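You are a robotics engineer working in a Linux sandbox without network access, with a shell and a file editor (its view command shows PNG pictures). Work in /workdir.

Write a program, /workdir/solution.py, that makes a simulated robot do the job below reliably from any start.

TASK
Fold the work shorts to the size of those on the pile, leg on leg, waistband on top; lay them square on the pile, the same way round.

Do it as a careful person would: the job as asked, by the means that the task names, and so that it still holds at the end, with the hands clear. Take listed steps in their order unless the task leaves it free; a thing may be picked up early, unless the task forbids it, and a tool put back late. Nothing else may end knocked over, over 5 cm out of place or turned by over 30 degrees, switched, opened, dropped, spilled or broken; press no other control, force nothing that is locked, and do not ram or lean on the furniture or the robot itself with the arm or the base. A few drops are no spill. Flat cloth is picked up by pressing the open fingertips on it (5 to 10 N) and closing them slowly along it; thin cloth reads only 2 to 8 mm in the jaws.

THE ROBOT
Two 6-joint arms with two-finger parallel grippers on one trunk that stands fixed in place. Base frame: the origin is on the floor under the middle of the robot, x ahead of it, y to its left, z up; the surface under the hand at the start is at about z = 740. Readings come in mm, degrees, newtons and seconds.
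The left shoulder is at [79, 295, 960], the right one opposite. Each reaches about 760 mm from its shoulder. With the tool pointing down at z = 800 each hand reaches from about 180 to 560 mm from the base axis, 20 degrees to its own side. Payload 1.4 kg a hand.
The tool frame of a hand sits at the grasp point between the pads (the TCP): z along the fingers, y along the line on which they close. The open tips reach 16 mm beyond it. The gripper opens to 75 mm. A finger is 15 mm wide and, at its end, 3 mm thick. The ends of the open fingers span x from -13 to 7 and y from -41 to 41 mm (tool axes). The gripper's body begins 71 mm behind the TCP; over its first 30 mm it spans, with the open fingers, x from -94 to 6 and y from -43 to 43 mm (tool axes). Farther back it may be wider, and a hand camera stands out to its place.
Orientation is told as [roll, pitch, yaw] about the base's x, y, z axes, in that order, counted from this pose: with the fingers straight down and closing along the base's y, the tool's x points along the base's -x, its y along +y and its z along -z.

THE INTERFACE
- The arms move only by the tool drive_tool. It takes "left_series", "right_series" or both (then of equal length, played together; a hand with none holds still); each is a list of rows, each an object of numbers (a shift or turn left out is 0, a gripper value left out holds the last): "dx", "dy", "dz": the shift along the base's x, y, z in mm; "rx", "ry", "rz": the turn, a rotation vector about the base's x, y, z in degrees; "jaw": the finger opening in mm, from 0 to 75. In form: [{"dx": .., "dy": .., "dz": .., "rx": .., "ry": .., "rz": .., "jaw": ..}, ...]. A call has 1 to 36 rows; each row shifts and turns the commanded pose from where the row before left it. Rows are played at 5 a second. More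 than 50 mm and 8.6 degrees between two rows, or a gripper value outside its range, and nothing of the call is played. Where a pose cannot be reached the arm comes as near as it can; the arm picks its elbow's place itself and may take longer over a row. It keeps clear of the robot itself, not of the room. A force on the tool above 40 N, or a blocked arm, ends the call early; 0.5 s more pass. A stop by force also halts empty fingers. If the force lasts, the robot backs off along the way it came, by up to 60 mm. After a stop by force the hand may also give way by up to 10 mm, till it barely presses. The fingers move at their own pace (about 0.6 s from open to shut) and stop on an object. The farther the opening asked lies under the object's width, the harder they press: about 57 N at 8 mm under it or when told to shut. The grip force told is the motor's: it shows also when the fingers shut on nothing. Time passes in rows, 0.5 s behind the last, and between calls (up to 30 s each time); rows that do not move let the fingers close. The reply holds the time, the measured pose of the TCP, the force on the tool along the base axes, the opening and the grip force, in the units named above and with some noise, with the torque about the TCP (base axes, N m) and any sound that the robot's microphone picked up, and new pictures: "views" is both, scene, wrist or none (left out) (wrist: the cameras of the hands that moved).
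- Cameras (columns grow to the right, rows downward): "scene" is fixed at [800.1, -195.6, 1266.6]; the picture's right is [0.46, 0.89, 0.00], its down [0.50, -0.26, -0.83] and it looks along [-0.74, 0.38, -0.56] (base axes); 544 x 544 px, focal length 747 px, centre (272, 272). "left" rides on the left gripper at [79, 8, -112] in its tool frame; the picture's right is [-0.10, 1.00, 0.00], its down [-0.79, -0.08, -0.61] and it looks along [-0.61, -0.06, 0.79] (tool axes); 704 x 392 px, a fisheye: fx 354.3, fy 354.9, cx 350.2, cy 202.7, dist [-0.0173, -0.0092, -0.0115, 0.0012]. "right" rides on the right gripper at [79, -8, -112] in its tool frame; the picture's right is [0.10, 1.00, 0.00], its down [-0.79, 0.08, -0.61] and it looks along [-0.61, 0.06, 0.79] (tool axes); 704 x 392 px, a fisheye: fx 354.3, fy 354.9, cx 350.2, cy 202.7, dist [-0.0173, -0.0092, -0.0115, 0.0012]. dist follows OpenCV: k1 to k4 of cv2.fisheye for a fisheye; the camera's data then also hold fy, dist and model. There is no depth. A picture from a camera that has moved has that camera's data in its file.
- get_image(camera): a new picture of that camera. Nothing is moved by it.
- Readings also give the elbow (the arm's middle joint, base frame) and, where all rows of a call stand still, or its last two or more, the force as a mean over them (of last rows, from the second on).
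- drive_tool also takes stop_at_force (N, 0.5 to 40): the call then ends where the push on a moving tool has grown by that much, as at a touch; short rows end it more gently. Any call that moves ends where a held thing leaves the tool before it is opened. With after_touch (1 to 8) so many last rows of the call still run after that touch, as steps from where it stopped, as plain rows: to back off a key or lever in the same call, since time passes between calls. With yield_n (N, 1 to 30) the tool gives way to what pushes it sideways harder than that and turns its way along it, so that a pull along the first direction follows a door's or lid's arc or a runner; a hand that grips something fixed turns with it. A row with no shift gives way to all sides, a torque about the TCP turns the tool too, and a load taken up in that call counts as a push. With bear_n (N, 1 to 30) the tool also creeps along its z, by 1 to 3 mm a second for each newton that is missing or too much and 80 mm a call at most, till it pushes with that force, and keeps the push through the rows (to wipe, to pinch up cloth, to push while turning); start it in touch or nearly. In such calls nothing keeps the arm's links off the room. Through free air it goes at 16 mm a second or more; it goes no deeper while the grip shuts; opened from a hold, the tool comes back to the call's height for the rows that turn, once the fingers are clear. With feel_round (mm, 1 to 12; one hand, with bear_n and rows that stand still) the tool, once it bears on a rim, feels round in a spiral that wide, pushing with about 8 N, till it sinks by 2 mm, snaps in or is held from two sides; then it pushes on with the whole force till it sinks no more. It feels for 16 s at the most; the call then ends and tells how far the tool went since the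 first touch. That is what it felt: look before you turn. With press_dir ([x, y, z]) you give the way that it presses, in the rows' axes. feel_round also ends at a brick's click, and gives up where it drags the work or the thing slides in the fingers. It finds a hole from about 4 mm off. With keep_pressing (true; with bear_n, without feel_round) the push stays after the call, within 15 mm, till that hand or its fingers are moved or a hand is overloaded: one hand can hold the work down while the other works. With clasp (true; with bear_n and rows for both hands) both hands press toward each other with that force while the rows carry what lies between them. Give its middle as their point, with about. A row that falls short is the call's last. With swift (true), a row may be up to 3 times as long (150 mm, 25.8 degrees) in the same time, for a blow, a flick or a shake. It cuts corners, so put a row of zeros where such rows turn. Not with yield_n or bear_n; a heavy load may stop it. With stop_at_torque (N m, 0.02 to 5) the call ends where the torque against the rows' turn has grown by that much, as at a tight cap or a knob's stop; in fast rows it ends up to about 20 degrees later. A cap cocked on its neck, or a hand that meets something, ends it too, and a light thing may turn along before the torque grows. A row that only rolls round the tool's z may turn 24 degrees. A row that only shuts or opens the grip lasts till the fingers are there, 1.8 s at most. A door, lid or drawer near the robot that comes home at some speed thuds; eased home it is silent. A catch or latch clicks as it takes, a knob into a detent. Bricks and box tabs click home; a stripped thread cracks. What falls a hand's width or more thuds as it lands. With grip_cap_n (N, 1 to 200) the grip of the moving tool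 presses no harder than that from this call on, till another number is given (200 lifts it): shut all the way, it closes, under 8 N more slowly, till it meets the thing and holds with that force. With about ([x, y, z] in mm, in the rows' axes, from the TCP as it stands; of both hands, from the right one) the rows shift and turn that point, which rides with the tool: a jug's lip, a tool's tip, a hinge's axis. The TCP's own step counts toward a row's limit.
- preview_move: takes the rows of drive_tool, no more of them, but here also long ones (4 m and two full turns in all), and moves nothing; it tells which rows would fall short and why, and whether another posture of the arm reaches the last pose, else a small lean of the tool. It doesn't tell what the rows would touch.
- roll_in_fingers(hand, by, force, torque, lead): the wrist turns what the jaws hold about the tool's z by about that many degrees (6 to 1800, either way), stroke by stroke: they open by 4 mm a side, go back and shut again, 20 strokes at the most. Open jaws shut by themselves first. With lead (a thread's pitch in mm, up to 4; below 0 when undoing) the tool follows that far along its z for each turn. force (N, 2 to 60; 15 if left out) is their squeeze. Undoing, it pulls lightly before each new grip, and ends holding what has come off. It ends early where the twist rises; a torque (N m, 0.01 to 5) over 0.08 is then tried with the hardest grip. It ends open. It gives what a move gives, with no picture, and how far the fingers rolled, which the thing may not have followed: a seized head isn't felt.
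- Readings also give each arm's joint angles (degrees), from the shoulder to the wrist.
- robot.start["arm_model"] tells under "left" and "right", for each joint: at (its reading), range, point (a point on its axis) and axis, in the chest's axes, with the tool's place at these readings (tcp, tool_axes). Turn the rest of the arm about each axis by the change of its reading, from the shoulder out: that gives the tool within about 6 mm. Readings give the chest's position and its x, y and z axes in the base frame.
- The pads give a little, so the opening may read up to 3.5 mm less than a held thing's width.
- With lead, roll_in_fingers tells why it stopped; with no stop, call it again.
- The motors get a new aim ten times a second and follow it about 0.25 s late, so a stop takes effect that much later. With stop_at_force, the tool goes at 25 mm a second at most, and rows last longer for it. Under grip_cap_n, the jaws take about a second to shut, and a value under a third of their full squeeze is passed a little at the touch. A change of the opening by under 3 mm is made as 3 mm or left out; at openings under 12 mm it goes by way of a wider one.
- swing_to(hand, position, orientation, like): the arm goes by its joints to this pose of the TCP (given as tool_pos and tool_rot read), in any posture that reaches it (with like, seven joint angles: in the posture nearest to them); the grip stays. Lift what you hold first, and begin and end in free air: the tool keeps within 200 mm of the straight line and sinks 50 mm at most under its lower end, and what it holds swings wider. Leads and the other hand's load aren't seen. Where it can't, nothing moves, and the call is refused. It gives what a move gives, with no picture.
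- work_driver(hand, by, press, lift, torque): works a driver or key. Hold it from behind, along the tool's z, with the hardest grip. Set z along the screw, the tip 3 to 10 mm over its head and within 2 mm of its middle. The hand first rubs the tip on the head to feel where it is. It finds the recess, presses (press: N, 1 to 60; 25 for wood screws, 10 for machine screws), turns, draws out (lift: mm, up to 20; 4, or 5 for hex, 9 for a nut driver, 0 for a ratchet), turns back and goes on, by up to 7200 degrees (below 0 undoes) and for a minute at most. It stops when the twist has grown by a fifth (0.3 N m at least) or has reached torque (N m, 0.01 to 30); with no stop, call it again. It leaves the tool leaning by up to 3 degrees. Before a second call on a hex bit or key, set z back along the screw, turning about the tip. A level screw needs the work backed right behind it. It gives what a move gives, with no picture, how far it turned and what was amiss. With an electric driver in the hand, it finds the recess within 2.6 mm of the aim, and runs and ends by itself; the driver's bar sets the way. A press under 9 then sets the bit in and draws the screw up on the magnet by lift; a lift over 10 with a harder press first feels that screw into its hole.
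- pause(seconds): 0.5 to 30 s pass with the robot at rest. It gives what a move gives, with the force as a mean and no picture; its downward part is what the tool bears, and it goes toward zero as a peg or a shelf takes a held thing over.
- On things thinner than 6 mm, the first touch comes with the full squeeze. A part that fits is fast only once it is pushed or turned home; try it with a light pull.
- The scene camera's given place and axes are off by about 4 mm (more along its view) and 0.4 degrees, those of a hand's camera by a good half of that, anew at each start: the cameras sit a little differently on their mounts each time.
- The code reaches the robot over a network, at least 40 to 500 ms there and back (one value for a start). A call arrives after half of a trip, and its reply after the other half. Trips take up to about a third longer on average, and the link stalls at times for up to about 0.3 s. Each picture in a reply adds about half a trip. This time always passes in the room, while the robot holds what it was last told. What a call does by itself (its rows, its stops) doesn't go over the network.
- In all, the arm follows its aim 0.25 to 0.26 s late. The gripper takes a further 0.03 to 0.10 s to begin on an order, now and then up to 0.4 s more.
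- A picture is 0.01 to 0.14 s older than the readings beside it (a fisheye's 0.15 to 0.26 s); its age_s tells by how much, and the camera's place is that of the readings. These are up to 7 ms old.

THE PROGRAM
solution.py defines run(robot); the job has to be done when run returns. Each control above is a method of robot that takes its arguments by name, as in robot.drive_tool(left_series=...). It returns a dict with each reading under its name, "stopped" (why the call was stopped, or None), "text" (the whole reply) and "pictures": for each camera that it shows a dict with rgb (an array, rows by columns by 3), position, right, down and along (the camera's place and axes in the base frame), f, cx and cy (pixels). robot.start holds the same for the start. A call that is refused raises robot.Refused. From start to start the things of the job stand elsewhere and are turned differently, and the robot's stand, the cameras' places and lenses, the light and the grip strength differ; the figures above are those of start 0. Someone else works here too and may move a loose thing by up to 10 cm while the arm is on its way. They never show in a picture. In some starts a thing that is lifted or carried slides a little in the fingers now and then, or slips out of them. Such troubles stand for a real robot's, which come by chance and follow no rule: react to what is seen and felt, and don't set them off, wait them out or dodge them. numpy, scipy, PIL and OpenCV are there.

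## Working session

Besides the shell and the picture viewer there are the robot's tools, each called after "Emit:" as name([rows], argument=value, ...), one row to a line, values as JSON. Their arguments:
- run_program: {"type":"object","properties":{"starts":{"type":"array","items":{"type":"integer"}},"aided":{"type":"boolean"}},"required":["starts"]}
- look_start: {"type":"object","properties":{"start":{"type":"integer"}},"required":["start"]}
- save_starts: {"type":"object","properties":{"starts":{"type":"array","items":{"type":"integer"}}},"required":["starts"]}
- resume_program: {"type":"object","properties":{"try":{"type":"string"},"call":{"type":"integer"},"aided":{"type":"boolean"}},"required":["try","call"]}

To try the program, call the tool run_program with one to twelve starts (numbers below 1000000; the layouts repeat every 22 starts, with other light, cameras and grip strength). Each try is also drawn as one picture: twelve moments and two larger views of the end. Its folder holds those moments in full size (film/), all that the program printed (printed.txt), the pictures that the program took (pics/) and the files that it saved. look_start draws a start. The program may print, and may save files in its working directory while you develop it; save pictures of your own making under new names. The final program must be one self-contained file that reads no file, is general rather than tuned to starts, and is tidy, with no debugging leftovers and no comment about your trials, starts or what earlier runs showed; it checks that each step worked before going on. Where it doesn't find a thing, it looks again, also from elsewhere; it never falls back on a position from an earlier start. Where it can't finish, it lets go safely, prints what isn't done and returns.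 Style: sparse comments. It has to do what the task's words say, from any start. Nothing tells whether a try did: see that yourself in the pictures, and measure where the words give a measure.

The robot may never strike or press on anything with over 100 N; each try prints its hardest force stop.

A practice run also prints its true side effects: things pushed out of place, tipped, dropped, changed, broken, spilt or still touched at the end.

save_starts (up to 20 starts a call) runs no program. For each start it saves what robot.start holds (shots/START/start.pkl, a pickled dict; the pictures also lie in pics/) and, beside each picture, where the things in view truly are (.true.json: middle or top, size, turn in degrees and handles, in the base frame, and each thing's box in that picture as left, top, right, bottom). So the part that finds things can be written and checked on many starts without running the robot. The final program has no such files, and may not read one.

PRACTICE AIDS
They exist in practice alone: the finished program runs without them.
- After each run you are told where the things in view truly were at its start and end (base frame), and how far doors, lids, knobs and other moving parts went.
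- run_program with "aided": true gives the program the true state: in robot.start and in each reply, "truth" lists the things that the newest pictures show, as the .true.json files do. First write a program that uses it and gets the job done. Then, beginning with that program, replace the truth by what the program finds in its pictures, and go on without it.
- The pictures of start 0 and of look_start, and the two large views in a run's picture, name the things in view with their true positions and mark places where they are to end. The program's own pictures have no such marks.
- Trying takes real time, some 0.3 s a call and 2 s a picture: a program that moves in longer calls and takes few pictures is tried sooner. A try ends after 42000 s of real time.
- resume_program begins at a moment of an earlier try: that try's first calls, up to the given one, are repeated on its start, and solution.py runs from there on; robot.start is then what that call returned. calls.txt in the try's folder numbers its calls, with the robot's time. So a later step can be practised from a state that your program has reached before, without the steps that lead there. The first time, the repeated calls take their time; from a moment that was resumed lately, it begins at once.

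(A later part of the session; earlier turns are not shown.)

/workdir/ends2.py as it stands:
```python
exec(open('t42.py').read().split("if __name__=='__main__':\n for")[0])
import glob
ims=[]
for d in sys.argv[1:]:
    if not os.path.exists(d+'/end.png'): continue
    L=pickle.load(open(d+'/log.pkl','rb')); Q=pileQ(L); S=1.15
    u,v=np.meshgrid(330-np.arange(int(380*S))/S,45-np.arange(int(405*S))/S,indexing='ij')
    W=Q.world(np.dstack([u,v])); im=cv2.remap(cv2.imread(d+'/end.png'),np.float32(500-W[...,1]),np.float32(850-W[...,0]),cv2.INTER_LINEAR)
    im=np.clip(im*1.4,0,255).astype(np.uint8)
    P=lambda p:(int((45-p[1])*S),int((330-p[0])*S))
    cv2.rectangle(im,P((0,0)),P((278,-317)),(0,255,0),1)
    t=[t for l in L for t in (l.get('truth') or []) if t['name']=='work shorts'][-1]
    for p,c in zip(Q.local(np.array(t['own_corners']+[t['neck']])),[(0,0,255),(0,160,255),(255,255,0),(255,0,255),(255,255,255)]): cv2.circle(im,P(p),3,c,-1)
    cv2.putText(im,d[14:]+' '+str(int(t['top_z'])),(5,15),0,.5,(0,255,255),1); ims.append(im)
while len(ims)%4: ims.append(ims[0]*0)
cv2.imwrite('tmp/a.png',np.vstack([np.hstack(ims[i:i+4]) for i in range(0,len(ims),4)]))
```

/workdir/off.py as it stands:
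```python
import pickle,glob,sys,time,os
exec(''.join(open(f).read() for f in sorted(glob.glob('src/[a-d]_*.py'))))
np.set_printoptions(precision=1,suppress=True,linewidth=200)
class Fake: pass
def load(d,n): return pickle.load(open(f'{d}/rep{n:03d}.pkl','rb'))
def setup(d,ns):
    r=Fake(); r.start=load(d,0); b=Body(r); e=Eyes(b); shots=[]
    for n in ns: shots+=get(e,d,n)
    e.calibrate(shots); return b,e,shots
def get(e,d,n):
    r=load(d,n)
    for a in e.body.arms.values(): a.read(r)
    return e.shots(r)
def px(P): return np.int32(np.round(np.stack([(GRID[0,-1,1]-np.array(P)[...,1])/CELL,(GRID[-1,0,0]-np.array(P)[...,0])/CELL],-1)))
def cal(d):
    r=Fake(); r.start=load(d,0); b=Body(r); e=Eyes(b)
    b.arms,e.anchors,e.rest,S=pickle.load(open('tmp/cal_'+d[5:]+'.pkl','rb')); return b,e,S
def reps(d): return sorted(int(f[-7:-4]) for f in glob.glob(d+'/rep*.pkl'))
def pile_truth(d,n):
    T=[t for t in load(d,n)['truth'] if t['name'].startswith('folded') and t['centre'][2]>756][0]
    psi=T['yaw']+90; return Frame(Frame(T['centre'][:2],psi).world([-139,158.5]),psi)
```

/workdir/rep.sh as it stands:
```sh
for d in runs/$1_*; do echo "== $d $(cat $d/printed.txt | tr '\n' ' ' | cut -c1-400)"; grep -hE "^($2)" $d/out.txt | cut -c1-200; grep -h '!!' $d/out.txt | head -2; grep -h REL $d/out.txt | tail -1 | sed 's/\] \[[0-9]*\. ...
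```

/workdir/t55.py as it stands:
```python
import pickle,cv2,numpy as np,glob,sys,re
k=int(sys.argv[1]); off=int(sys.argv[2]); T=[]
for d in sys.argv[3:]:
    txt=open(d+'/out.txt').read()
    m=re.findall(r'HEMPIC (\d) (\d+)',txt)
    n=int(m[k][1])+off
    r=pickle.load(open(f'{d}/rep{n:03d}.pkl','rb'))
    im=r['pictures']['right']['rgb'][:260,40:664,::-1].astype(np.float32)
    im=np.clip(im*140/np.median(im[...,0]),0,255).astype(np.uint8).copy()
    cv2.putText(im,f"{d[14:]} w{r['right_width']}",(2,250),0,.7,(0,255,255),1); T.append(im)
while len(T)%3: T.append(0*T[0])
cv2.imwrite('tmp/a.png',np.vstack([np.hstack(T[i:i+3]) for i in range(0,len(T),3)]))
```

Emit:
run_program(starts=[296,297,298,299,300,301,302,303,305,306,307,320], aided=true)

```text
start 296: the program ran to its end; ended at 214 s after 70 calls; force stops 0; side effects: none; picture: runs/040_start296/film.png
truly, at the start (base frame, mm): work shorts middle [428.0, -20.0, 743.0], its own corners (two of the hem, then the upper outer ends) [[190.0, 297.0, 747.0], [190.0, -337.0, 746.0], [670.0, -218.0, 747.0], [669.0, 175.0, 751.0]], the middle of its top edge [670.0, -20.0, 742.0], 100% lying open
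truly, at the end (base frame, mm): work shorts middle [416.0, -519.0, 781.0], its own corners (two of the hem, then the upper outer ends) [[472.0, -700.0, 767.0], [456.0, -696.0, 773.0], [554.0, -589.0, 795.0], [556.0, -590.0, 777.0]], the middle of its top edge [581.0, -412.0, 781.0], 30% lying open; folded work shorts middle [422.0, -550.0, 764.0], turned -102.0 degrees; folded work shorts middle [429.0, -545.0, 748.0], turned -105.0 degrees

start 297: the program ran to its end; ended at 241 s after 85 calls; force stops 0; side effects: none; picture: runs/040_start297/film.png
truly, at the start (base frame, mm): work shorts middle [428.0, -70.0, 743.0], its own corners (two of the hem, then the upper outer ends) [[190.0, 247.0, 747.0], [190.0, -387.0, 746.0], [670.0, -268.0, 747.0], [669.0, 125.0, 751.0]], the middle of its top edge [670.0, -70.0, 742.0], 100% lying open; folded work shorts middle [457.0, -582.0, 764.0], turned -79.0 degrees; folded work shorts middle [462.0, -575.0, 748.0], turned -82.0 degrees
truly, at the end (base frame, mm): work shorts middle [445.0, -576.0, 782.0], its own corners (two of the hem, then the upper outer ends) [[541.0, -748.0, 787.0], [530.0, -734.0, 764.0], [594.0, -613.0, 793.0], [601.0, -599.0, 776.0]], the middle of its top edge [571.0, -423.0, 784.0], 31% lying open

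start 298: the program ran to its end; ended at 199 s after 70 calls; force stops 0; side effects: none; picture: runs/040_start298/film.png
truly, at the start (base frame, mm): work shorts middle [428.0, 80.0, 743.0], its own corners (two of the hem, then the upper outer ends) [[190.0, 397.0, 747.0], [190.0, -237.0, 746.0], [670.0, -118.0, 747.0], [669.0, 275.0, 751.0]], the middle of its top edge [670.0, 80.0, 742.0], 100% lying open; folded work shorts middle [361.0, -455.0, 764.0], turned -94.0 degrees; folded work shorts middle [367.0, -449.0, 748.0], turned -96.0 degrees
truly, at the end (base frame, mm): work shorts middle [353.0, -433.0, 783.0], its own corners (two of the hem, then the upper outer ends) [[404.0, -620.0, 782.0], [376.0, -620.0, 766.0], [507.0, -486.0, 794.0], [517.0, -461.0, 771.0]], the middle of its top edge [508.0, -306.0, 799.0], 32% lying open; folded work shorts middle [361.0, -455.0, 764.0], turned -94.0 degrees; folded work shorts middle [367.0, -449.0, 748.0], turned -96.0 degrees

start 299: the program ran to its end; ended at 232 s after 69 calls; force stops 0; side effects: none; picture: runs/040_start299/film.png
truly, at the start (base frame, mm): work shorts middle [428.0, -20.0, 743.0], its own corners (two of the hem, then the upper outer ends) [[190.0, 297.0, 747.0], [190.0, -337.0, 746.0], [670.0, -218.0, 747.0], [669.0, 175.0, 751.0]], the middle of its top edge [670.0, -20.0, 742.0], 100% lying open; folded work shorts middle [429.0, -529.0, 764.0], turned -85.0 degrees; folded work shorts middle [434.0, -523.0, 748.0], turned -88.0 degrees
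truly, at the end (base frame, mm): work shorts middle [418.0, -512.0, 781.0], its own corners (two of the hem, then the upper outer ends) [[514.0, -677.0, 780.0], [494.0, -689.0, 772.0], [563.0, -564.0, 796.0], [561.0, -552.0, 775.0]], the middle of its top edge [558.0, -379.0, 787.0], 31% lying open; folded work shorts middle [429.0, -529.0, 764.0], turned -85.0 degrees; folded work shorts middle [434.0, -523.0, 748.0], turned -88.0 degrees

start 300: the program ran to its end; ended at 200 s after 72 calls; force stops 0; side effects: none; picture: runs/040_start300/film.png
truly, at the start (base frame, mm): work shorts middle [428.0, -20.0, 743.0], its own corners (two of the hem, then the upper outer ends) [[190.0, 297.0, 747.0], [190.0, -337.0, 746.0], [670.0, -218.0, 747.0], [669.0, 175.0, 751.0]], the middle of its top edge [670.0, -20.0, 742.0], 100% lying open; folded work shorts middle [426.0, -531.0, 764.0], turned -88.0 degrees; folded work shorts middle [431.0, -525.0, 748.0], turned -91.0 degrees
truly, at the end (base frame, mm): work shorts middle [416.0, -520.0, 781.0], its own corners (two of the hem, then the upper outer ends) [[525.0, -668.0, 755.0], [484.0, -690.0, 770.0], [558.0, -573.0, 793.0], [556.0, -571.0, 777.0]], the middle of its top edge [553.0, -390.0, 780.0], 30% lying open; folded work shorts middle [426.0, -532.0, 764.0], turned -88.0 degrees; folded work shorts middle [431.0, -525.0, 748.0], turned -91.0 degrees

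start 301: the program ran to its end; ended at 198 s after 67 calls; force stops 0; side effects: none; picture: runs/040_start301/film.png
truly, at the start (base frame, mm): work shorts middle [428.0, -20.0, 743.0], its own corners (two of the hem, then the upper outer ends) [[190.0, 297.0, 747.0], [190.0, -337.0, 746.0], [670.0, -218.0, 747.0], [669.0, 175.0, 751.0]], the middle of its top edge [670.0, -20.0, 742.0], 100% lying open
truly, at the end (base frame, mm): work shorts middle [306.0, -524.0, 781.0], its own corners (two of the hem, then the upper outer ends) [[365.0, -701.0, 778.0], [355.0, -691.0, 771.0], [441.0, -598.0, 792.0], [450.0, -598.0, 773.0]], the middle of its top edge [472.0, -419.0, 778.0], 31% lying open; folded work shorts middle [315.0, -536.0, 764.0], turned -96.0 degrees; folded work shorts middle [321.0, -530.0, 748.0], turned -99.0 degrees

start 302: the program ran to its end; ended at 205 s after 69 calls; force stops 0; side effects: none; picture: runs/040_start302/film.png
truly, at the start (base frame, mm): work shorts middle [428.0, -20.0, 743.0], its own corners (two of the hem, then the upper outer ends) [[190.0, 297.0, 747.0], [190.0, -337.0, 746.0], [670.0, -218.0, 747.0], [669.0, 175.0, 751.0]], the middle of its top edge [670.0, -20.0, 742.0], 100% lying open; folded work shorts middle [318.0, -520.0, 764.0], turned -86.0 degrees; folded work shorts middle [323.0, -513.0, 748.0], turned -89.0 degrees
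truly, at the end (base frame, mm): work shorts middle [309.0, -491.0, 782.0], its own corners (two of the hem, then the upper outer ends) [[404.0, -665.0, 770.0], [389.0, -650.0, 773.0], [453.0, -524.0, 792.0], [460.0, -526.0, 775.0]], the middle of its top edge [437.0, -346.0, 775.0], 31% lying open; folded work shorts middle [318.0, -520.0, 764.0], turned -86.0 degrees; folded work shorts middle [323.0, -513.0, 748.0], turned -89.0 degrees

start 303: the program ran to its end; ended at 225 s after 83 calls; force stops 0; side effects: none; picture: runs/040_start303/film.png
truly, at the start (base frame, mm): work shorts middle [478.0, 30.0, 743.0], its own corners (two of the hem, then the upper outer ends) [[240.0, 347.0, 747.0], [240.0, -287.0, 746.0], [720.0, -168.0, 747.0], [719.0, 225.0, 751.0]], the middle of its top edge [720.0, 30.0, 742.0], 100% lying open
truly, at the end (base frame, mm): work shorts middle [401.0, -483.0, 782.0], its own corners (two of the hem, then the upper outer ends) [[470.0, -669.0, 783.0], [445.0, -667.0, 773.0], [546.0, -532.0, 790.0], [537.0, -537.0, 775.0]], the middle of its top edge [546.0, -355.0, 777.0], 31% lying open; folded work shorts middle [410.0, -508.0, 764.0], turned -92.0 degrees; folded work shorts middle [416.0, -502.0, 748.0], turned -95.0 degrees

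start 305: the program ran to its end; ended at 196 s after 69 calls; force stops 0; side effects: none; picture: runs/040_start305/film.png
truly, at the start (base frame, mm): work shorts middle [428.0, -20.0, 743.0], its own corners (two of the hem, then the upper outer ends) [[190.0, 297.0, 747.0], [190.0, -337.0, 746.0], [670.0, -218.0, 747.0], [669.0, 175.0, 751.0]], the middle of its top edge [670.0, -20.0, 742.0], 100% lying open; folded work shorts middle [350.0, -551.0, 764.0], turned -106.0 degrees; folded work shorts middle [357.0, -547.0, 748.0], turned -109.0 degrees
truly, at the end (base frame, mm): work shorts middle [345.0, -523.0, 781.0], its own corners (two of the hem, then the upper outer ends) [[387.0, -705.0, 769.0], [362.0, -712.0, 773.0], [476.0, -607.0, 792.0], [477.0, -601.0, 777.0]], the middle of its top edge [512.0, -423.0, 781.0], 31% lying open; folded work shorts middle [350.0, -552.0, 764.0], turned -106.0 degrees; folded work shorts middle [357.0, -547.0, 748.0], turned -109.0 degrees

start 306: the program ran to its end; ended at 208 s after 72 calls; force stops 0; side effects: none; picture: runs/040_start306/film.png
truly, at the start (base frame, mm): work shorts middle [428.0, -20.0, 743.0], its own corners (two of the hem, then the upper outer ends) [[190.0, 297.0, 747.0], [190.0, -337.0, 746.0], [670.0, -218.0, 747.0], [669.0, 175.0, 751.0]], the middle of its top edge [670.0, -20.0, 742.0], 100% lying open
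truly, at the end (base frame, mm): work shorts middle [394.0, -549.0, 782.0], its own corners (two of the hem, then the upper outer ends) [[471.0, -727.0, 763.0], [443.0, -730.0, 766.0], [540.0, -600.0, 790.0], [534.0, -598.0, 775.0]], the middle of its top edge [536.0, -419.0, 777.0], 31% lying open; folded work shorts middle [405.0, -563.0, 764.0], turned -92.0 degrees; folded work shorts middle [411.0, -556.0, 748.0], turned -94.0 degrees

start 307: the program ran to its end; ended at 200 s after 70 calls; force stops 0; side effects: none; picture: runs/040_start307/film.png
truly, at the start (base frame, mm): work shorts middle [428.0, -20.0, 743.0], its own corners (two of the hem, then the upper outer ends) [[190.0, 297.0, 747.0], [190.0, -337.0, 746.0], [670.0, -218.0, 747.0], [669.0, 175.0, 751.0]], the middle of its top edge [670.0, -20.0, 742.0], 100% lying open; folded work shorts middle [396.0, -558.0, 764.0], turned -82.0 degrees; folded work shorts middle [401.0, -551.0, 748.0], turned -85.0 degrees
truly, at the end (base frame, mm): work shorts middle [384.0, -546.0, 781.0], its own corners (two of the hem, then the upper outer ends) [[481.0, -710.0, 760.0], [463.0, -722.0, 767.0], [528.0, -584.0, 791.0], [526.0, -578.0, 776.0]], the middle of its top edge [506.0, -400.0, 782.0], 31% lying open; folded work shorts middle [396.0, -558.0, 764.0], turned -82.0 degrees; folded work shorts middle [401.0, -551.0, 748.0], turned -85.0 degrees

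start 320: the program ran to its end; ended at 202 s after 69 calls; force stops 0; side effects: none; picture: runs/040_start320/film.png
truly, at the start (base frame, mm): work shorts middle [428.0, 80.0, 743.0], its own corners (two of the hem, then the upper outer ends) [[190.0, 397.0, 747.0], [190.0, -237.0, 746.0], [670.0, -118.0, 747.0], [669.0, 275.0, 751.0]], the middle of its top edge [670.0, 80.0, 742.0], 100% lying open; folded work shorts middle [361.0, -455.0, 764.0], turned -94.0 degrees; folded work shorts middle [367.0, -449.0, 748.0], turned -96.0 degrees
truly, at the end (base frame, mm): work shorts middle [345.0, -430.0, 781.0], its own corners (two of the hem, then the upper outer ends) [[390.0, -618.0, 779.0], [338.0, -621.0, 767.0], [500.0, -476.0, 797.0], [495.0, -487.0, 778.0]], the middle of its top edge [510.0, -305.0, 777.0], 33% lying open; folded work shorts middle [361.0, -455.0, 764.0], turned -94.0 degrees; folded work shorts middle [367.0, -449.0, 748.0], turned -96.0 degrees
```

```bash
cd /workdir; python3 t55.py 0 0 runs/040_*; cp tmp/a.png tmp/b.png; python3 t40.py runs/040_*; sh rep.sh 040 'HALF|OUT|Not|Once' | cut -c1-200; python3 ends2.py runs/040_*
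```

```text
040_start296 before [  0.7 537. ] roll 1.0 after [ -1.8 467. ] 8.0 -> hem [-2.3 -3.4] | waist 7.0 [-8.3 -2.2]
040_start297 before [ -0.6 539. ] roll 1.1 after [ -1.2 465. ] 8.4 -> hem [ 4.8 -7.2] | waist 3.0 [1.5 6.9]
040_start298 before [  2.8 536. ] roll 0.3 after [ -0.4 475. ] 4.5 -> hem [-9.   4.5] | waist 2.0 [-8.6  5.4]
040_start299 before [ -0. 546.] roll 0.6 after [  1.8 488. ] 4.8 -> hem [-7.7 13.6] | waist 7.0 [-12.2   4.6]
040_start300 before [ -0.9 544. ] roll 0.7 after [ -2.8 452. ] 3.8 -> hem [-0.7  6.7] | waist 5.0 [-14.4  -4.2]
040_start301 before [  1.1 536. ] roll 0.8 after [  2.8 470. ] 7.5 -> hem [ 8.9 -7.6] | waist 6.0 [5.5 3.3]
040_start302 before [  1.1 539. ] roll 0.7 after [  1.5 461. ] 4.5 -> hem [  2.4 -10.5] | waist 1.0 [-1.4  4.8]
040_start303 before [ -1.6 559. ] roll 0.9 after [ -3.4 494. ] 5.3 -> hem [-17.8  15.3] | waist 1.0 [-12.5  -4.9]
040_start305 before [ -1.3 521. ] roll 1.3 after [ -3.8 452. ] 4.9 -> hem [-7.2  9.1] | waist 6.0 [-7.  -1.6]
040_start306 before [ -3.2 544. ] roll 0.9 after [ -3. 454.] 3.5 -> hem [-7.6  8.2] | waist 7.0 [-13.1  -3.6]
040_start307 before [  1. 549.] roll 0.9 after [  0.7 462. ] 5.8 -> hem [3.3 3. ] | waist 7.0 [-10.2  -1.5]
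040_start320 before [  5.4 529. ] roll 0.2 after [  3. 455.] 5.1 -> hem [-28.7   3.3] | waist 11.0 [-15.4 -20.9]
== runs/040_start296 
HALF [168.4 142. ] 20.5 1.0 [  3.4 476.3] ([[3, -315], [6, -312], [479, -180], [470, -183], [467, -2]], 770.0)
OUT [  3.7   4.3  12.4 -14.5] [ 429. -366.] 54.0 [57. 70.] [28. 35.] [  32.  -260.3]
REL [[219, -294], [203, -294], [276, -169], [278, -169], [266, 10]] 803.0 C [[9, -276], [219, -294], [266, 10], [18, -2]
== runs/040_start297 
HALF [164.5 142.5] 21.1 0.97 [  5.  476.8] ([[9, -316], [4, -308], [478, -186], [479, -179], [467, 4]], 776.0)
OUT [ 5.6  3.4  1.9 21.4] [ 412. -354.] 26.0 [ 88. 122.] [62. 37.] [  32.  -258.9]
REL [[190, -337], [182, -321], [268, -215], [277, -202], [281, -24]] 806.0 C [[33, -7], [-8, -277], [190, -337], [281, -24]
== runs/040_start298 
HALF [165.5 154.6] 19.4 1.0 [ -0.8 481. ] ([[0, -311], [9, -316], [482, -184], [473, -179], [465, 0]], 766.0)
OUT [ 4.9 17.5  9.8  5.9] [ 318. -293.] 16.0 [38. 47.] [19. 23.] [  32.  -261.8]
REL [[193, -320], [165, -322], [287, -179], [295, -153], [275, 1]] 811.0 C [[11, -295], [193, -320], [276, 7], [27, -13]
== runs/040_start299 
HALF [170.2 133.2] 22.3 0.98 [  1.8 477.3] ([[-3, -303], [4, -316], [478, -184], [466, -179], [463, -1]], 763.0)
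OUT [3.8 1.7 0.9 1.1] [ 366. -375.] 28.0 [38. 46.] [19. 23.] [  32.  -257.8]
REL [[211, -313], [190, -323], [269, -205], [268, -192], [281, -20]] 804.0 C [[26, -3], [-4, -278], [211, -313], [281, -20]
== runs/040_start300 
HALF [162.6 159.4] 19.0 1.0 [  1.3 476.7] ([[4, -314], [5, -321], [479, -183], [465, -188], [466, -8]], 766.0)
OUT [ 3.  -2.3  1.2 -1.1] [ 371. -375.] 32.0 [38. 47.] [19. 23.] [  32.  -261.2]
REL [[233, -297], [191, -318], [269, -204], [268, -202], [271, -21]] 807.0 C [[17, -15], [7, -281], [233, -297], [272, -21]
== runs/040_start301 
HALF [164.7 137.9] 22.0 1.0 [  4.5 478. ] ([[11, -307], [2, -300], [475, -185], [481, -182], [471, -4]], 766.0)
OUT [ 1.3  7.2 -0.2  3.2] [ 279. -373.] 26.0 [38. 46.] [19. 23.] [  32.  -259.9]
REL [[206, -317], [195, -308], [271, -206], [280, -206], [283, -25]] 804.0 C [[1, -276], [206, -317], [283, -23], [26, -14]
== runs/040_start302 
HALF [173.8 138. ] 21.7 1.0 [  4.8 473.1] ([[5, -311], [3, -301], [474, -183], [473, -179], [463, 0]], 770.0)
OUT [-1.2  3.8 15.1 -4.4] [ 277. -331.] 8.0 [67. 81.] [34. 40.] [  32.  -256.1]
REL [[215, -309], [201, -293], [273, -171], [280, -174], [270, 7]] 804.0 C [[19, -5], [11, -258], [215, -309], [269, 10]
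== runs/040_start303 
HALF [165.7 125.9] 22.9 1.0 [  3.4 482.6] ([[-5, -302], [13, -318], [485, -182], [472, -186], [469, -6]], 771.0)
OUT [ 2.4  0.8  7.  -2.1] [ 366. -349.] 32.0 [38. 46.] [19. 23.] [  32.  -257.1]
REL [[205, -317], [180, -316], [276, -177], [267, -183], [270, 0]] 806.0 C [[0, -270], [205, -317], [268, 5], [34, 3]
== runs/040_start305 
HALF [166.5 151.7] 19.9 1.0 [  4.6 474.1] ([[1, -309], [9, -318], [481, -181], [474, -182], [464, -1]], 765.0)
OUT [ 1.1  1.5 10.6 -8.3] [ 343. -385.] 48.0 [38. 47.] [19. 23.] [  32.  -258.2]
REL [[217, -295], [195, -308], [275, -176], [275, -170], [259, 11]] 803.0 C [[5, -278], [221, -292], [259, 11], [19, -8]
== runs/040_start306 
HALF [160.6 157.3] 19.1 1.0 [  1.8 482.7] ([[1, -310], [9, -318], [483, -183], [470, -187], [470, -6]], 770.0)
OUT [ 3.9  0.9  0.3 -0.5] [ 356. -400.] 38.0 [38. 47.] [19. 23.] [  32.  -261.9]
REL [[211, -320], [183, -324], [275, -190], [269, -188], [265, -10]] 811.0 C [[13, -294], [211, -320], [266, -5], [25, -22]
== runs/040_start307 
HALF [166.6 144.9] 20.2 1.0 [  3.7 476.5] ([[9, -314], [6, -318], [481, -184], [470, -185], [470, -5]], 765.0)
OUT [ 7.8 -4.8  2.4  8. ] [ 335. -386.] 22.0 [57. 70.] [29. 35.] [  32.  -258.3]
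REL [[202, -320], [183, -330], [266, -202], [265, -196], [270, -17]] 808.0 C [[33, -6], [-7, -275], [210, -313], [270, -17]
== runs/040_start320 
HALF [166.1 169.5] 16.3 1.0 [  1.1 485.2] ([[-8, -302], [21, -303], [485, -169], [471, -191], [470, -3]], 777.0)
OUT [21.1  6.   9.2  4.6] [ 315. -295.] 16.0 [38. 46.] [19. 23.] [  32.  -262.1]
REL [[179, -319], [128, -325], [279, -169], [275, -181], [277, 2]] 805.0 C [[-15, -268], [179, -319], [278, 5], [23, 4]
```

View /workdir/tmp/a.png

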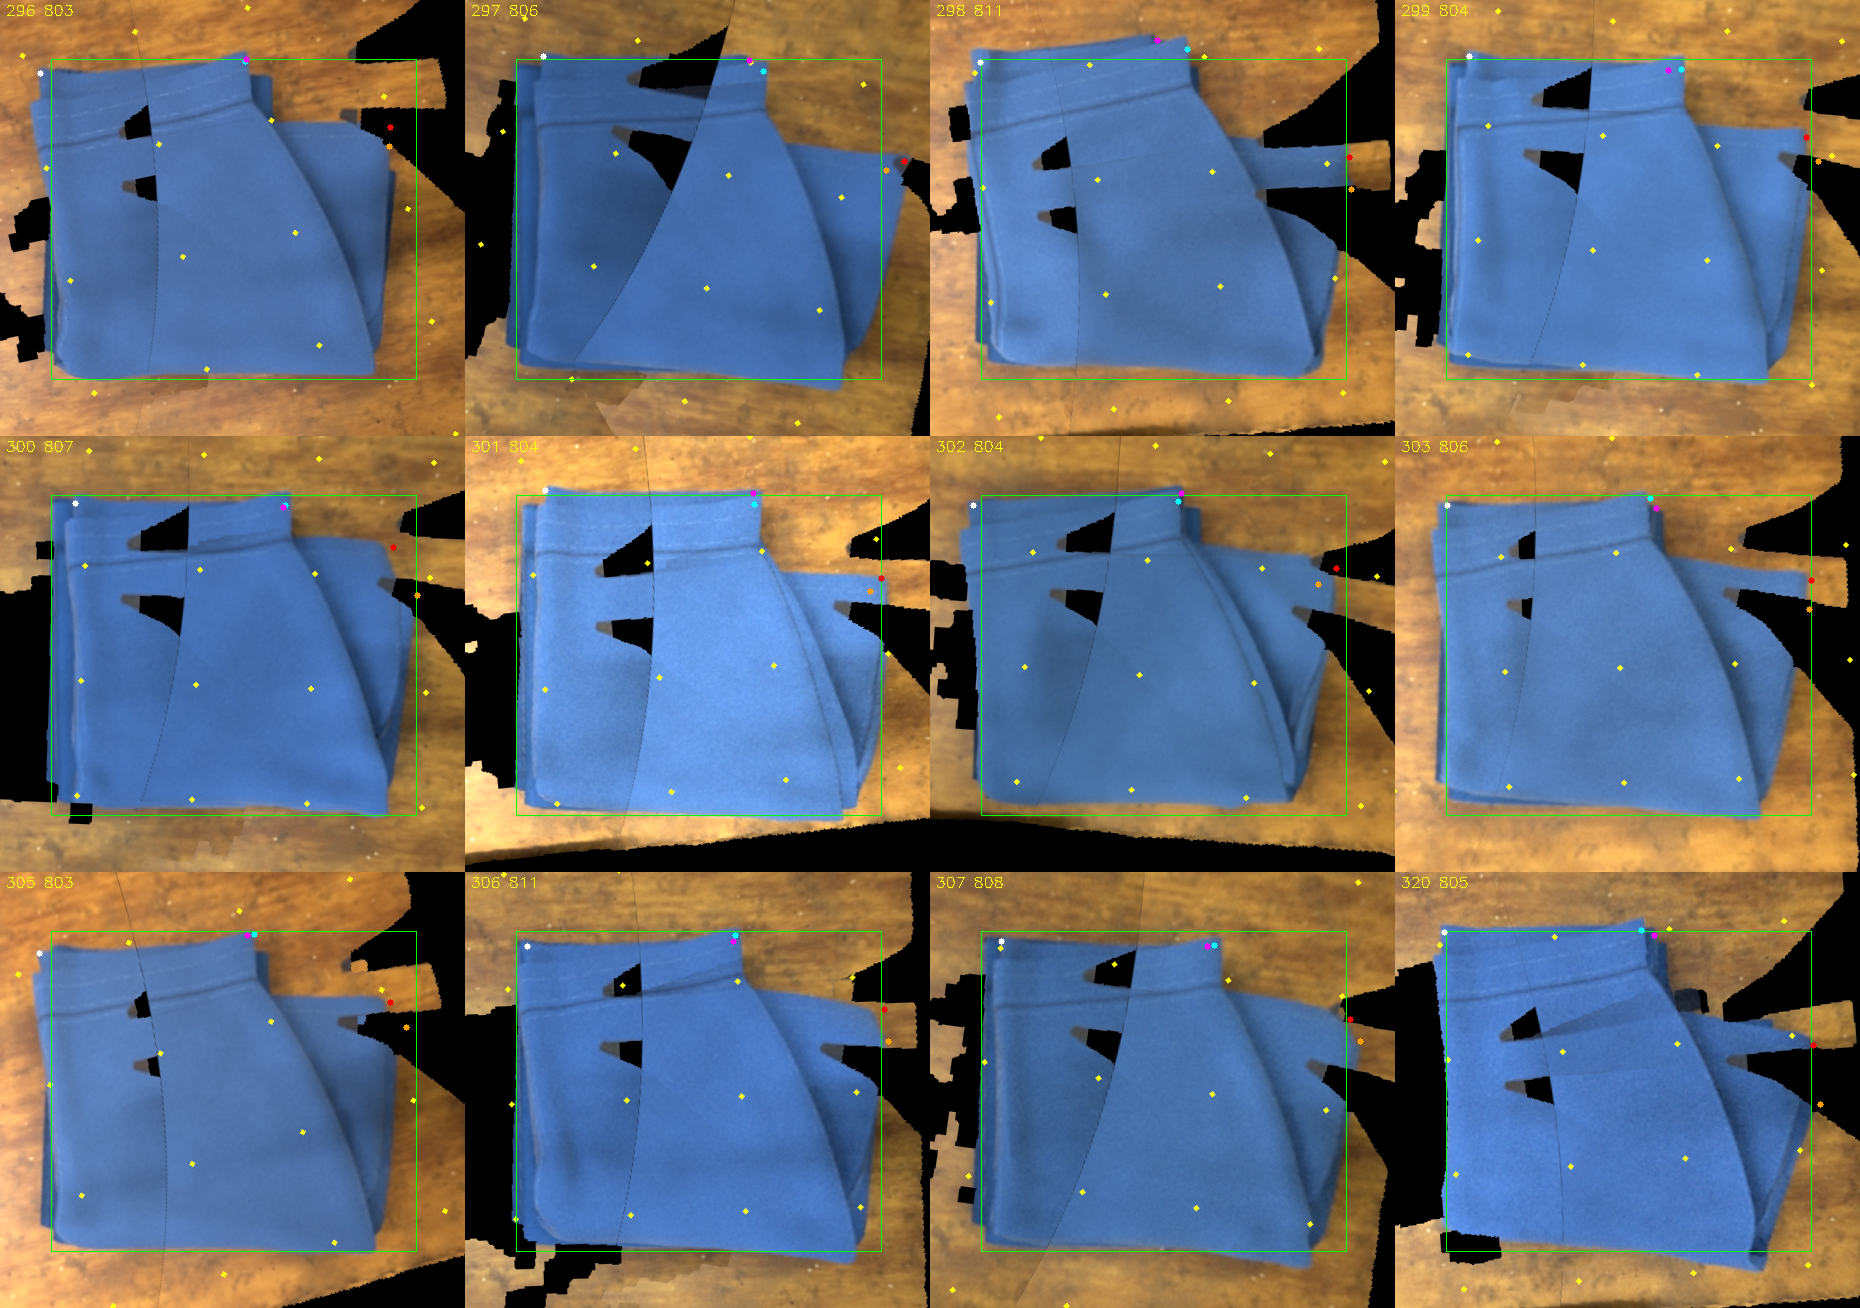

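```bash
cd /workdir; cp -r src src_v9; cat t42.py t52.py; python3 t52.py runs/040_* runs/035_* runs/029_*
```

```text
src=open('t40.py').read().split("if __name__")[0]; exec(src)
def I(x): return str(np.int32(np.round(x)).tolist()).replace(' ','')
def pileQ(L):
    T=[t for l in L for t in (l.get('truth') or []) if t['name'].startswith('folded') and t['centre'][2]>756][-1]
    psi=T['yaw']+90; return Frame(Frame(T['centre'][:2],psi).world([-139,158]),psi)
if __name__=='__main__':
 for d in sys.argv[1:]:
    L=pickle.load(open(d+'/log.pkl','rb')); A=arms_of(d)
    ks=[i for i,l in enumerate(L) if jawrows(l,'left')==[20,35]]
    if not ks: continue
    k=ks[0]; e=[i for i,l in enumerate(L) if jawrows(l,'right')==[20,35]][0]
    g=[i for i,l in enumerate(L[:k]) if jawrows(l,'left')[-2:]==[0,0]][-1]
    Q=pileQ(L)
    def hands(l):
        for a in A.values(): a.read(l)
        return A['left'].pose()[0],A['right'].pose()[0]
    def show(l,F=None):
        p,q=hands(l); F=F or Frame(p[:2],heading(p-q)-90); t=cloth(l); c=np.array(t['own_corners'])
        return f"n{I(F.local(t['neck']))}w{I(F.local(c[2:].mean(0)))}h{I(F.local(c[:2].mean(0)))}"
    p,q=hands(L[g]); out=[f"grip s{np.linalg.norm(p-q):.0f} "+show(L[g-1])]
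    for i in (k-2,k-1):
        p,q=hands(L[i]); out.append(f"L{I(np.r_[Q.local(p),p[2]])}R{I(np.r_[Q.local(q),q[2]])} {wrap(heading(p-q)-90-Q.yaw):.0f}d "+show(L[i]))
    p,q=hands(L[e-1]); out.append(f"R{I(Q.local(q))} "+show(L[e+1],Q))
    print(d[5:8],d[14:],int(d[14:])%22,' | '.join(out))
exec(open('t47.py').read().split("def res(x)")[0])
D=[d for d in D if d[0] not in('260','209','202','191','155','165','185')]
def H(P): return heading(P[2:4]-P[:2])
for name,cols in(('actual',slice(0,2)),('planned',slice(6,8))):
    f=least_squares(lambda x:np.r_[[cart(x[1],P[:,cols],x[0])+x[2]-H(P[-1]) for _,P,g,s in D],(x[0]-200)/15],[200,55,-9]); print(name,f.x,f.fun.std())
f=least_squares(lambda x:np.r_[[cart(H(P[0])+x[1],P[:,:2],x[0])+x[2]-H(P[-1]) for _,P,g,s in D],(x[0]-200)/15],[200,9,-9]); print('own',f.x,f.fun.std())
for (n,P,g,s),r in zip(D,f.fun): print(n,int(n)%22,'slew',round(s),'draw',I(P[0,:2]-P[-1,:2]),'h0',round(H(P[0]),1),'h1',round(H(P[-1]),1),'res',round(r,1),[round(H(p)) for p in P],'dist',round(np.linalg.norm(P[0,2:4]-P[0,:2])),round(np.linalg.norm(P[-1,2:4]-P[-1,:2])))
actual [201.3  46.7  -2. ] 2.174519408040791
planned [211.2  47.9  -2.9] 2.3542724642435
own [213.    8.3  -6.2] 1.470823533011622
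296 10 slew 52 draw [60,74] h0 44.9 h1 47.8 res -1.6 [45, 47, 47, 48, 48, 48] dist 337 350
297 11 slew 25 draw [95,127] h0 45.3 h1 41.7 res 3.7 [45, 49, 52, 46, 42, 41, 42] dist 331 338
298 12 slew 15 draw [42,49] h0 46.6 h1 46.6 res 0.5 [47, 48, 47, 47, 47, 47] dist 347 348
299 13 slew 26 draw [43,48] h0 40.1 h1 42.2 res -0.3 [40, 42, 42, 43, 42] dist 326 334
300 14 slew 31 draw [44,50] h0 43.3 h1 44.0 res 0.5 [43, 45, 44, 45, 44, 44] dist 323 331
301 15 slew 24 draw [42,50] h0 41.2 h1 41.8 res 1.6 [41, 42, 41, 42, 42] dist 330 340
302 16 slew 7 draw [71,81] h0 45.9 h1 47.3 res -1.6 [46, 46, 47, 48, 47] dist 332 344
303 17 slew 30 draw [47,52] h0 45.2 h1 45.5 res 0.3 [45, 46, 46, 46, 45, 45] dist 331 345
305 19 slew 46 draw [39,50] h0 45.0 h1 48.2 res -1.4 [45, 48, 48, 48, 48] dist 332 344
306 20 slew 37 draw [43,51] h0 45.7 h1 45.5 res 1.1 [46, 47, 46, 46, 46, 46] dist 327 341
307 21 slew 20 draw [62,71] h0 44.9 h1 43.4 res 2.0 [45, 46, 45, 44, 43, 43] dist 324 334
320 12 slew 15 draw [44,49] h0 45.3 h1 46.1 res -0.2 [45, 46, 46, 47, 46, 46] dist 344 356
276 12 slew 15 draw [40,50] h0 47.0 h1 49.5 res -1.5 [47, 48, 49, 49, 49] dist 329 338
278 14 slew 29 draw [40,49] h0 43.4 h1 46.7 res -1.5 [43, 46, 46, 47, 47] dist 320 329
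280 16 slew 5 draw [67,86] h0 47.6 h1 50.1 res -2.0 [48, 49, 49, 50, 50] dist 329 339
281 17 slew 30 draw [41,53] h0 43.2 h1 44.7 res 0.8 [43, 45, 45, 44, 44, 45] dist 328 341
283 19 slew 47 draw [38,53] h0 41.8 h1 43.6 res 1.3 [42, 43, 43, 43, 44] dist 318 330
284 20 slew 35 draw [65,89] h0 43.1 h1 46.5 res -0.2 [43, 45, 46, 47, 45, 46] dist 323 330
286 0 slew 14 draw [37,49] h0 44.4 h1 46.4 res 0.0 [44, 46, 46, 46, 46] dist 328 335
288 2 slew 9 draw [48,63] h0 42.3 h1 43.6 res 1.3 [42, 44, 43, 44, 44] dist 315 325
289 3 slew 45 draw [48,66] h0 45.8 h1 49.4 res -1.8 [46, 49, 49, 49, 49] dist 324 331
290 4 slew 17 draw [41,50] h0 47.1 h1 48.1 res -0.1 [47, 49, 49, 48, 47, 48] dist 320 335
292 6 slew -2 draw [57,73] h0 44.1 h1 46.1 res -0.1 [44, 46, 46, 46, 46] dist 325 334
295 9 slew 44 draw [105,170] h0 50.8 h1 51.6 res -3.4 [51, 59, 63, 57, 52, 52] dist 338 349
198 0 slew 12 draw [41,49] h0 42.9 h1 43.2 res 1.4 [43, 43, 43, 43, 43] dist 322 333
199 1 slew 29 draw [112,153] h0 48.4 h1 44.2 res 2.4 [48, 54, 56, 49, 43, 44, 44] dist 333 343
200 2 slew 9 draw [52,61] h0 43.9 h1 46.3 res -1.2 [44, 46, 46, 46, 46] dist 321 332
203 5 slew 7 draw [40,58] h0 47.3 h1 47.9 res 1.8 [47, 46, 46, 47, 45, 45, 48] dist 335 347
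205 7 slew 42 draw [41,55] h0 45.3 h1 48.0 res -0.8 [45, 48, 48, 48, 48] dist 333 342
206 8 slew 14 draw [41,47] h0 45.4 h1 48.0 res -1.7 [45, 46, 47, 48, 48] dist 332 344
208 10 slew 52 draw [54,63] h0 43.3 h1 45.6 res -1.0 [43, 46, 45, 46, 46] dist 331 343
211 13 slew 26 draw [44,46] h0 43.5 h1 44.2 res -0.1 [44, 45, 44, 45, 44, 44] dist 341 348
213 15 slew 24 draw [42,49] h0 42.2 h1 43.1 res 0.8 [42, 43, 42, 43, 43] dist 331 341
215 17 slew 28 draw [44,50] h0 43.5 h1 44.0 res 0.8 [43, 45, 45, 44, 43, 44, 44] dist 336 338
```

```bash
cd /workdir; python3 t42.py runs/040_* runs/035_* runs/029_* | sort -k3,3n; sh rep.sh 040 'PILE' | grep PILE | cut -c1-100
```

```text
029 198 0 grip s210 n[245,33]w[266,-145]h[-200,-284] | L[79,5,803]R[125,-197,802] 13d n[234,10]w[231,-163]h[147,-270] | L[83,7,797]R[69,-198,799] -4d n[220,28]w[234,-148]h[167,-264] | R[27,-249] n[270,-21]w[270,-200]h[194,-312]
035 286 0 grip s204 n[244,40]w[259,-141]h[-207,-285] | L[84,-3,806]R[131,-197,800] 14d n[220,35]w[220,-141]h[162,-255] | L[88,-1,802]R[68,-198,799] -6d n[210,52]w[226,-129]h[184,-245] | R[30,-250] n[260,-7]w[265,-190]h[213,-303]
029 199 1 grip s205 n[256,33]w[262,-148]h[-206,-280] | L[162,105,801]R[255,-76,806] 27d n[210,47]w[226,-133]h[161,-273] | L[154,99,799]R[142,-95,799] -4d n[205,68]w[224,-113]h[166,-250] | R[30,-249] n[276,-12]w[271,-193]h[200,-320]
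029 200 2 grip s209 n[250,29]w[264,-147]h[-206,-290] | L[96,18,800]R[122,-187,801] 7d n[234,12]w[231,-162]h[170,-264] | L[91,16,798]R[82,-184,798] -3d n[222,32]w[230,-144]h[182,-254] | R[31,-247] n[260,-7]w[270,-187]h[218,-298]
035 288 2 grip s207 n[243,24]w[252,-151]h[-175,-287] | L[99,18,798]R[125,-184,798] 7d n[237,5]w[220,-162]h[175,-260] | L[94,17,797]R[85,-181,796] -3d n[223,24]w[223,-146]h[187,-246] | R[37,-245] n[272,-21]w[265,-195]h[227,-292]
035 289 3 grip s208 n[250,33]w[258,-149]h[-207,-286] | L[106,15,805]R[241,-128,800] 43d n[206,47]w[224,-138]h[156,-258] | L[97,10,800]R[82,-184,798] -5d n[207,56]w[217,-127]h[182,-237] | R[34,-251] n[250,0]w[260,-185]h[215,-297]
029 202 4 grip s198 n[246,31]w[250,-144]h[-157,-287] | L[87,3,803]R[141,-190,804] 16d n[224,27]w[214,-142]h[153,-255] | L[84,1,801]R[75,-191,801] -3d n[208,55]w[222,-112]h[173,-229] | R[31,-242] n[251,11]w[254,-165]h[202,-279]
035 290 4 grip s204 n[225,33]w[240,-149]h[-183,-279] | L[92,2,801]R[140,-196,800] 14d n[211,38]w[225,-135]h[151,-264] | L[79,-2,805]R[71,-197,796] -2d n[206,49]w[232,-124]h[168,-252] | R[29,-249] n[251,-1]w[265,-181]h[196,-307]
029 203 5 grip s205 n[253,34]w[264,-145]h[-200,-291] | L[89,-1,806]R[104,-202,802] 4d n[210,53]w[227,-117]h[165,-253] | L[76,-1,803]R[72,-199,799] -1d n[217,54]w[237,-119]h[172,-256] | R[30,-258] n[262,-2]w[268,-183]h[195,-315]
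035 292 6 grip s209 n[241,50]w[262,-135]h[-200,-288] | L[100,18,816]R[87,-180,804] -4d n[221,41]w[230,-144]h[168,-265] | L[96,18,813]R[87,-180,804] -3d n[223,38]w[230,-146]h[167,-267] | R[30,-254] n[261,-13]w[269,-200]h[202,-321]
029 205 7 grip s211 n[227,44]w[246,-138]h[-171,-291] | L[87,6,804]R[227,-149,797] 42d n[231,31]w[239,-144]h[151,-281] | L[89,5,802]R[77,-196,795] -4d n[220,50]w[232,-126]h[167,-260] | R[36,-253] n[264,1]w[276,-176]h[203,-313]
029 206 8 grip s205 n[248,42]w[267,-140]h[-202,-288] | L[93,9,799]R[137,-190,801] 13d n[226,39]w[233,-141]h[139,-272] | L[90,7,798]R[74,-192,799] -5d n[213,55]w[230,-122]h[156,-262] | R[32,-241] n[262,15]w[274,-169]h[189,-305]
035 295 9 grip s207 n[249,44]w[260,-141]h[-207,-285] | L[150,118,796]R[295,-27,801] 45d n[211,51]w[234,-126]h[166,-266] | L[151,117,795]R[138,-78,795] -4d n[197,78]w[231,-96]h[175,-234] | R[33,-250] n[249,24]w[274,-153]h[218,-285]
029 208 10 grip s207 n[255,29]w[264,-149]h[-202,-288] | L[106,25,799]R[256,-105,804] 49d n[229,37]w[242,-144]h[167,-266] | L[99,19,799]R[83,-180,798] -5d n[223,46]w[232,-132]h[174,-247] | R[30,-245] n[270,1]w[277,-181]h[206,-295]
040 296 10 grip s208 n[249,33]w[261,-148]h[-207,-288] | L[116,32,793]R[265,-97,797] 49d n[222,50]w[241,-127]h[172,-261] | L[111,26,793]R[92,-173,797] -5d n[216,59]w[233,-117]h[176,-242] | R[31,-249] n[266,10]w[277,-169]h[211,-294]
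029 209 11 grip s208 n[259,28]w[259,-140]h[-205,-273] | L[153,82,803]R[229,-105,797] 22d n[231,30]w[235,-136]h[155,-258] | L[143,81,795]R[128,-118,799] -4d n[228,41]w[232,-127]h[165,-240] | R[32,-246] n[291,-32]w[273,-199]h[195,-301]
040 297 11 grip s205 n[248,41]w[266,-145]h[-202,-289] | L[148,80,796]R[226,-108,799] 23d n[217,41]w[234,-141]h[151,-281] | L[138,74,801]R[125,-121,796] -4d n[217,53]w[229,-130]h[165,-261] | R[30,-248] n[281,-24]w[272,-208]h[186,-329]
035 276 12 grip s197 n[229,51]w[257,-130]h[-158,-181] | L[91,-2,804]R[139,-195,800] 14d n[212,57]w[242,-119]h[110,-186] | L[95,-1,801]R[79,-197,798] -4d n[205,61]w[235,-110]h[102,-180] | R[39,-247] n[259,10]w[281,-165]h[145,-226]
040 298 12 grip s210 n[245,49]w[270,-132]h[-192,-297] | L[92,1,804]R[141,-200,797] 14d n[232,48]w[251,-119]h[135,-275] | L[93,1,800]R[79,-203,796] -4d n[221,62]w[243,-108]h[144,-269] | R[36,-253] n[275,1]w[291,-166]h[179,-321]
040 320 12 grip s210 n[250,44]w[270,-134]h[-192,-284] | L[89,0,799]R[140,-202,793] 14d n[229,49]w[243,-126]h[120,-279] | L[92,0,796]R[76,-205,792] -5d n[219,59]w[234,-116]h[122,-268] | R[31,-255] n[277,2]w[277,-175]h[153,-322]
029 211 13 grip s213 n[247,40]w[264,-148]h[-203,-290] | L[84,4,800]R[182,-183,797] 27d n[238,29]w[241,-155]h[166,-273] | L[82,2,801]R[72,-201,796] -3d n[233,44]w[238,-139]h[175,-259] | R[27,-249] n[276,-6]w[274,-189]h[202,-306]
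040 299 13 grip s206 n[246,37]w[260,-144]h[-206,-287] | L[98,3,803]R[184,-179,798] 25d n[236,25]w[230,-156]h[158,-277] | L[91,0,803]R[76,-196,800] -4d n[233,32]w[225,-147]h[166,-268] | R[33,-244] n[281,-20]w[269,-198]h[200,-318]
035 278 14 grip s208 n[249,23]w[240,-125]h[-198,-283] | L[90,8,801]R[186,-175,797] 28d n[228,16]w[220,-153]h[171,-254] | L[82,3,801]R[70,-197,797] -4d n[218,32]w[221,-134]h[182,-238] | R[29,-248] n[255,-8]w[255,-178]h[216,-281]
040 300 14 grip s210 n[250,27]w[259,-151]h[-204,-292] | L[98,7,802]R[201,-173,798] 30d n[228,17]w[230,-164]h[165,-271] | L[92,4,799]R[78,-198,798] -4d n[219,34]w[226,-147]h[176,-254] | R[34,-251] n[271,-21]w[269,-203]h[212,-308]
029 213 15 grip s210 n[229,32]w[242,-150]h[-186,-277] | L[91,10,801]R[172,-186,802] 22d n[239,18]w[228,-159]h[160,-263] | L[85,3,803]R[68,-199,798] -5d n[226,38]w[229,-139]h[180,-246] | R[26,-249] n[275,-16]w[264,-194]h[205,-299]
040 301 15 grip s211 n[255,27]w[265,-153]h[-205,-281] | L[100,6,808]R[176,-187,803] 21d n[240,21]w[236,-160]h[150,-266] | L[92,1,803]R[72,-201,800] -6d n[225,38]w[233,-143]h[172,-253] | R[30,-252] n[283,-25]w[275,-206]h[200,-312]
035 280 16 grip s206 n[244,42]w[263,-144]h[-202,-294] | L[113,38,805]R[126,-167,804] 4d n[219,38]w[228,-148]h[161,-267] | L[111,39,795]R[102,-163,801] -2d n[211,50]w[225,-134]h[176,-257] | R[35,-249] n[252,11]w[270,-174]h[217,-300]
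040 302 16 grip s204 n[245,38]w[262,-143]h[-202,-283] | L[121,34,804]R[139,-168,800] 5d n[230,34]w[232,-147]h[146,-272] | L[116,37,790]R[108,-163,798] -2d n[222,47]w[228,-133]h[162,-261] | R[37,-245] n[270,7]w[277,-173]h[208,-301]
029 215 17 grip s204 n[251,39]w[265,-148]h[-207,-284] | L[95,7,797]R[185,-175,802] 26d n[228,37]w[238,-151]h[156,-263] | L[91,2,802]R[69,-195,799] -6d n[217,58]w[229,-129]h[177,-243] | R[25,-246] n[268,-11]w[267,-197]h[198,-306]
035 281 17 grip s205 n[253,31]w[263,-146]h[-208,-281] | L[92,1,802]R[190,-174,803] 29d n[232,29]w[234,-150]h[138,-266] | L[91,-2,803]R[70,-199,801] -6d n[214,50]w[230,-126]h[167,-251] | R[29,-253] n[271,-13]w[267,-194]h[194,-314]
040 303 17 grip s202 n[247,36]w[263,-142]h[-206,-284] | L[95,4,799]R[196,-169,800] 30d n[229,37]w[239,-142]h[151,-286] | L[94,1,797]R[75,-191,795] -6d n[209,63]w[230,-111]h[167,-254] | R[28,-246] n[270,0]w[271,-180]h[192,-316]
035 283 19 grip s202 n[227,28]w[236,-152]h[-179,-285] | L[93,7,796]R[237,-138,805] 45d n[231,18]w[230,-157]h[148,-286] | L[92,1,800]R[73,-196,798] -5d n[216,35]w[224,-138]h[170,-262] | R[36,-251] n[274,-24]w[268,-199]h[203,-320]
040 305 19 grip s205 n[247,35]w[264,-145]h[-205,-287] | L[92,5,802]R[235,-138,801] 45d n[217,47]w[241,-135]h[163,-268] | L[93,3,801]R[69,-193,795] -7d n[206,66]w[232,-114]h[177,-243] | R[30,-245] n[259,11]w[275,-173]h[206,-302]
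035 284 20 grip s206 n[246,36]w[262,-143]h[-207,-281] | L[123,44,802]R[232,-125,798] 33d n[224,34]w[232,-144]h[148,-271] | L[113,38,795]R[98,-157,798] -4d n[220,39]w[221,-135]h[172,-252] | R[34,-248] n[261,-10]w[263,-187]h[201,-306]
040 306 20 grip s212 n[230,30]w[242,-151]h[-188,-290] | L[96,10,801]R[211,-158,800] 35d n[210,46]w[237,-132]h[162,-269] | L[82,2,803]R[72,-199,797] -3d n[216,45]w[235,-128]h[171,-263] | R[28,-252] n[265,-10]w[272,-189]h[197,-322]
040 307 21 grip s205 n[251,34]w[263,-145]h[-200,-293] | L[112,23,814]R[175,-171,806] 18d n[213,34]w[231,-147]h[159,-280] | L[104,22,801]R[90,-175,802] -4d n[213,47]w[223,-130]h[170,-264] | R[28,-247] n[270,-17]w[266,-199]h[192,-325]
PILE [ 422.9 -544. ] -13.7 L 275 h 760 0.97 1.0 ([422.0, -550.0, 764.0], -12.0)
PILE [ 456.5 -575.4] 9.7 L 277 h 762 0.9 0.97 ([457.0, -582.0, 764.0], 11.0)
PILE [ 366.9 -450. ] -4.5 L 276 h 759 0.99 0.94 ([361.0, -455.0, 764.0], -4.0)
PILE [ 429.5 -522.5] 3.3 L 274 h 764 0.96 1.0 ([429.0, -529.0, 764.0], 5.0)
PILE [ 428.6 -526.6] 0.9 L 275 h 764 0.96 1.0 ([426.0, -531.0, 764.0], 2.0)
PILE [ 313.1 -534.2] -7.7 L 276 h 764 0.97 0.97 ([315.0, -536.0, 764.0], -6.0)
PILE [ 321.3 -513.4] 3.0 L 275 h 761 0.99 1.0 ([318.0, -520.0, 764.0], 4.0)
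PILE [ 411.6 -500.1] -3.5 L 276 h 758 0.99 0.97 ([410.0, -508.0, 764.0], -3.0)
PILE [ 349.9 -543.2] -17.7 L 273 h 759 0.98 1.0 ([350.0, -551.0, 764.0], -16.0)
PILE [ 402.6 -557.9] -3.3 L 276 h 763 0.94 0.97 ([405.0, -562.0, 764.0], -2.0)
PILE [ 391.9 -553.4] 6.3 L 275 h 767 0.99 1.0 ([396.0, -558.0, 764.0], 8.0)
PILE [ 365.2 -450.8] -4.8 L 281 h 753 0.99 0.97 ([361.0, -455.0, 764.0], -4.0)
```

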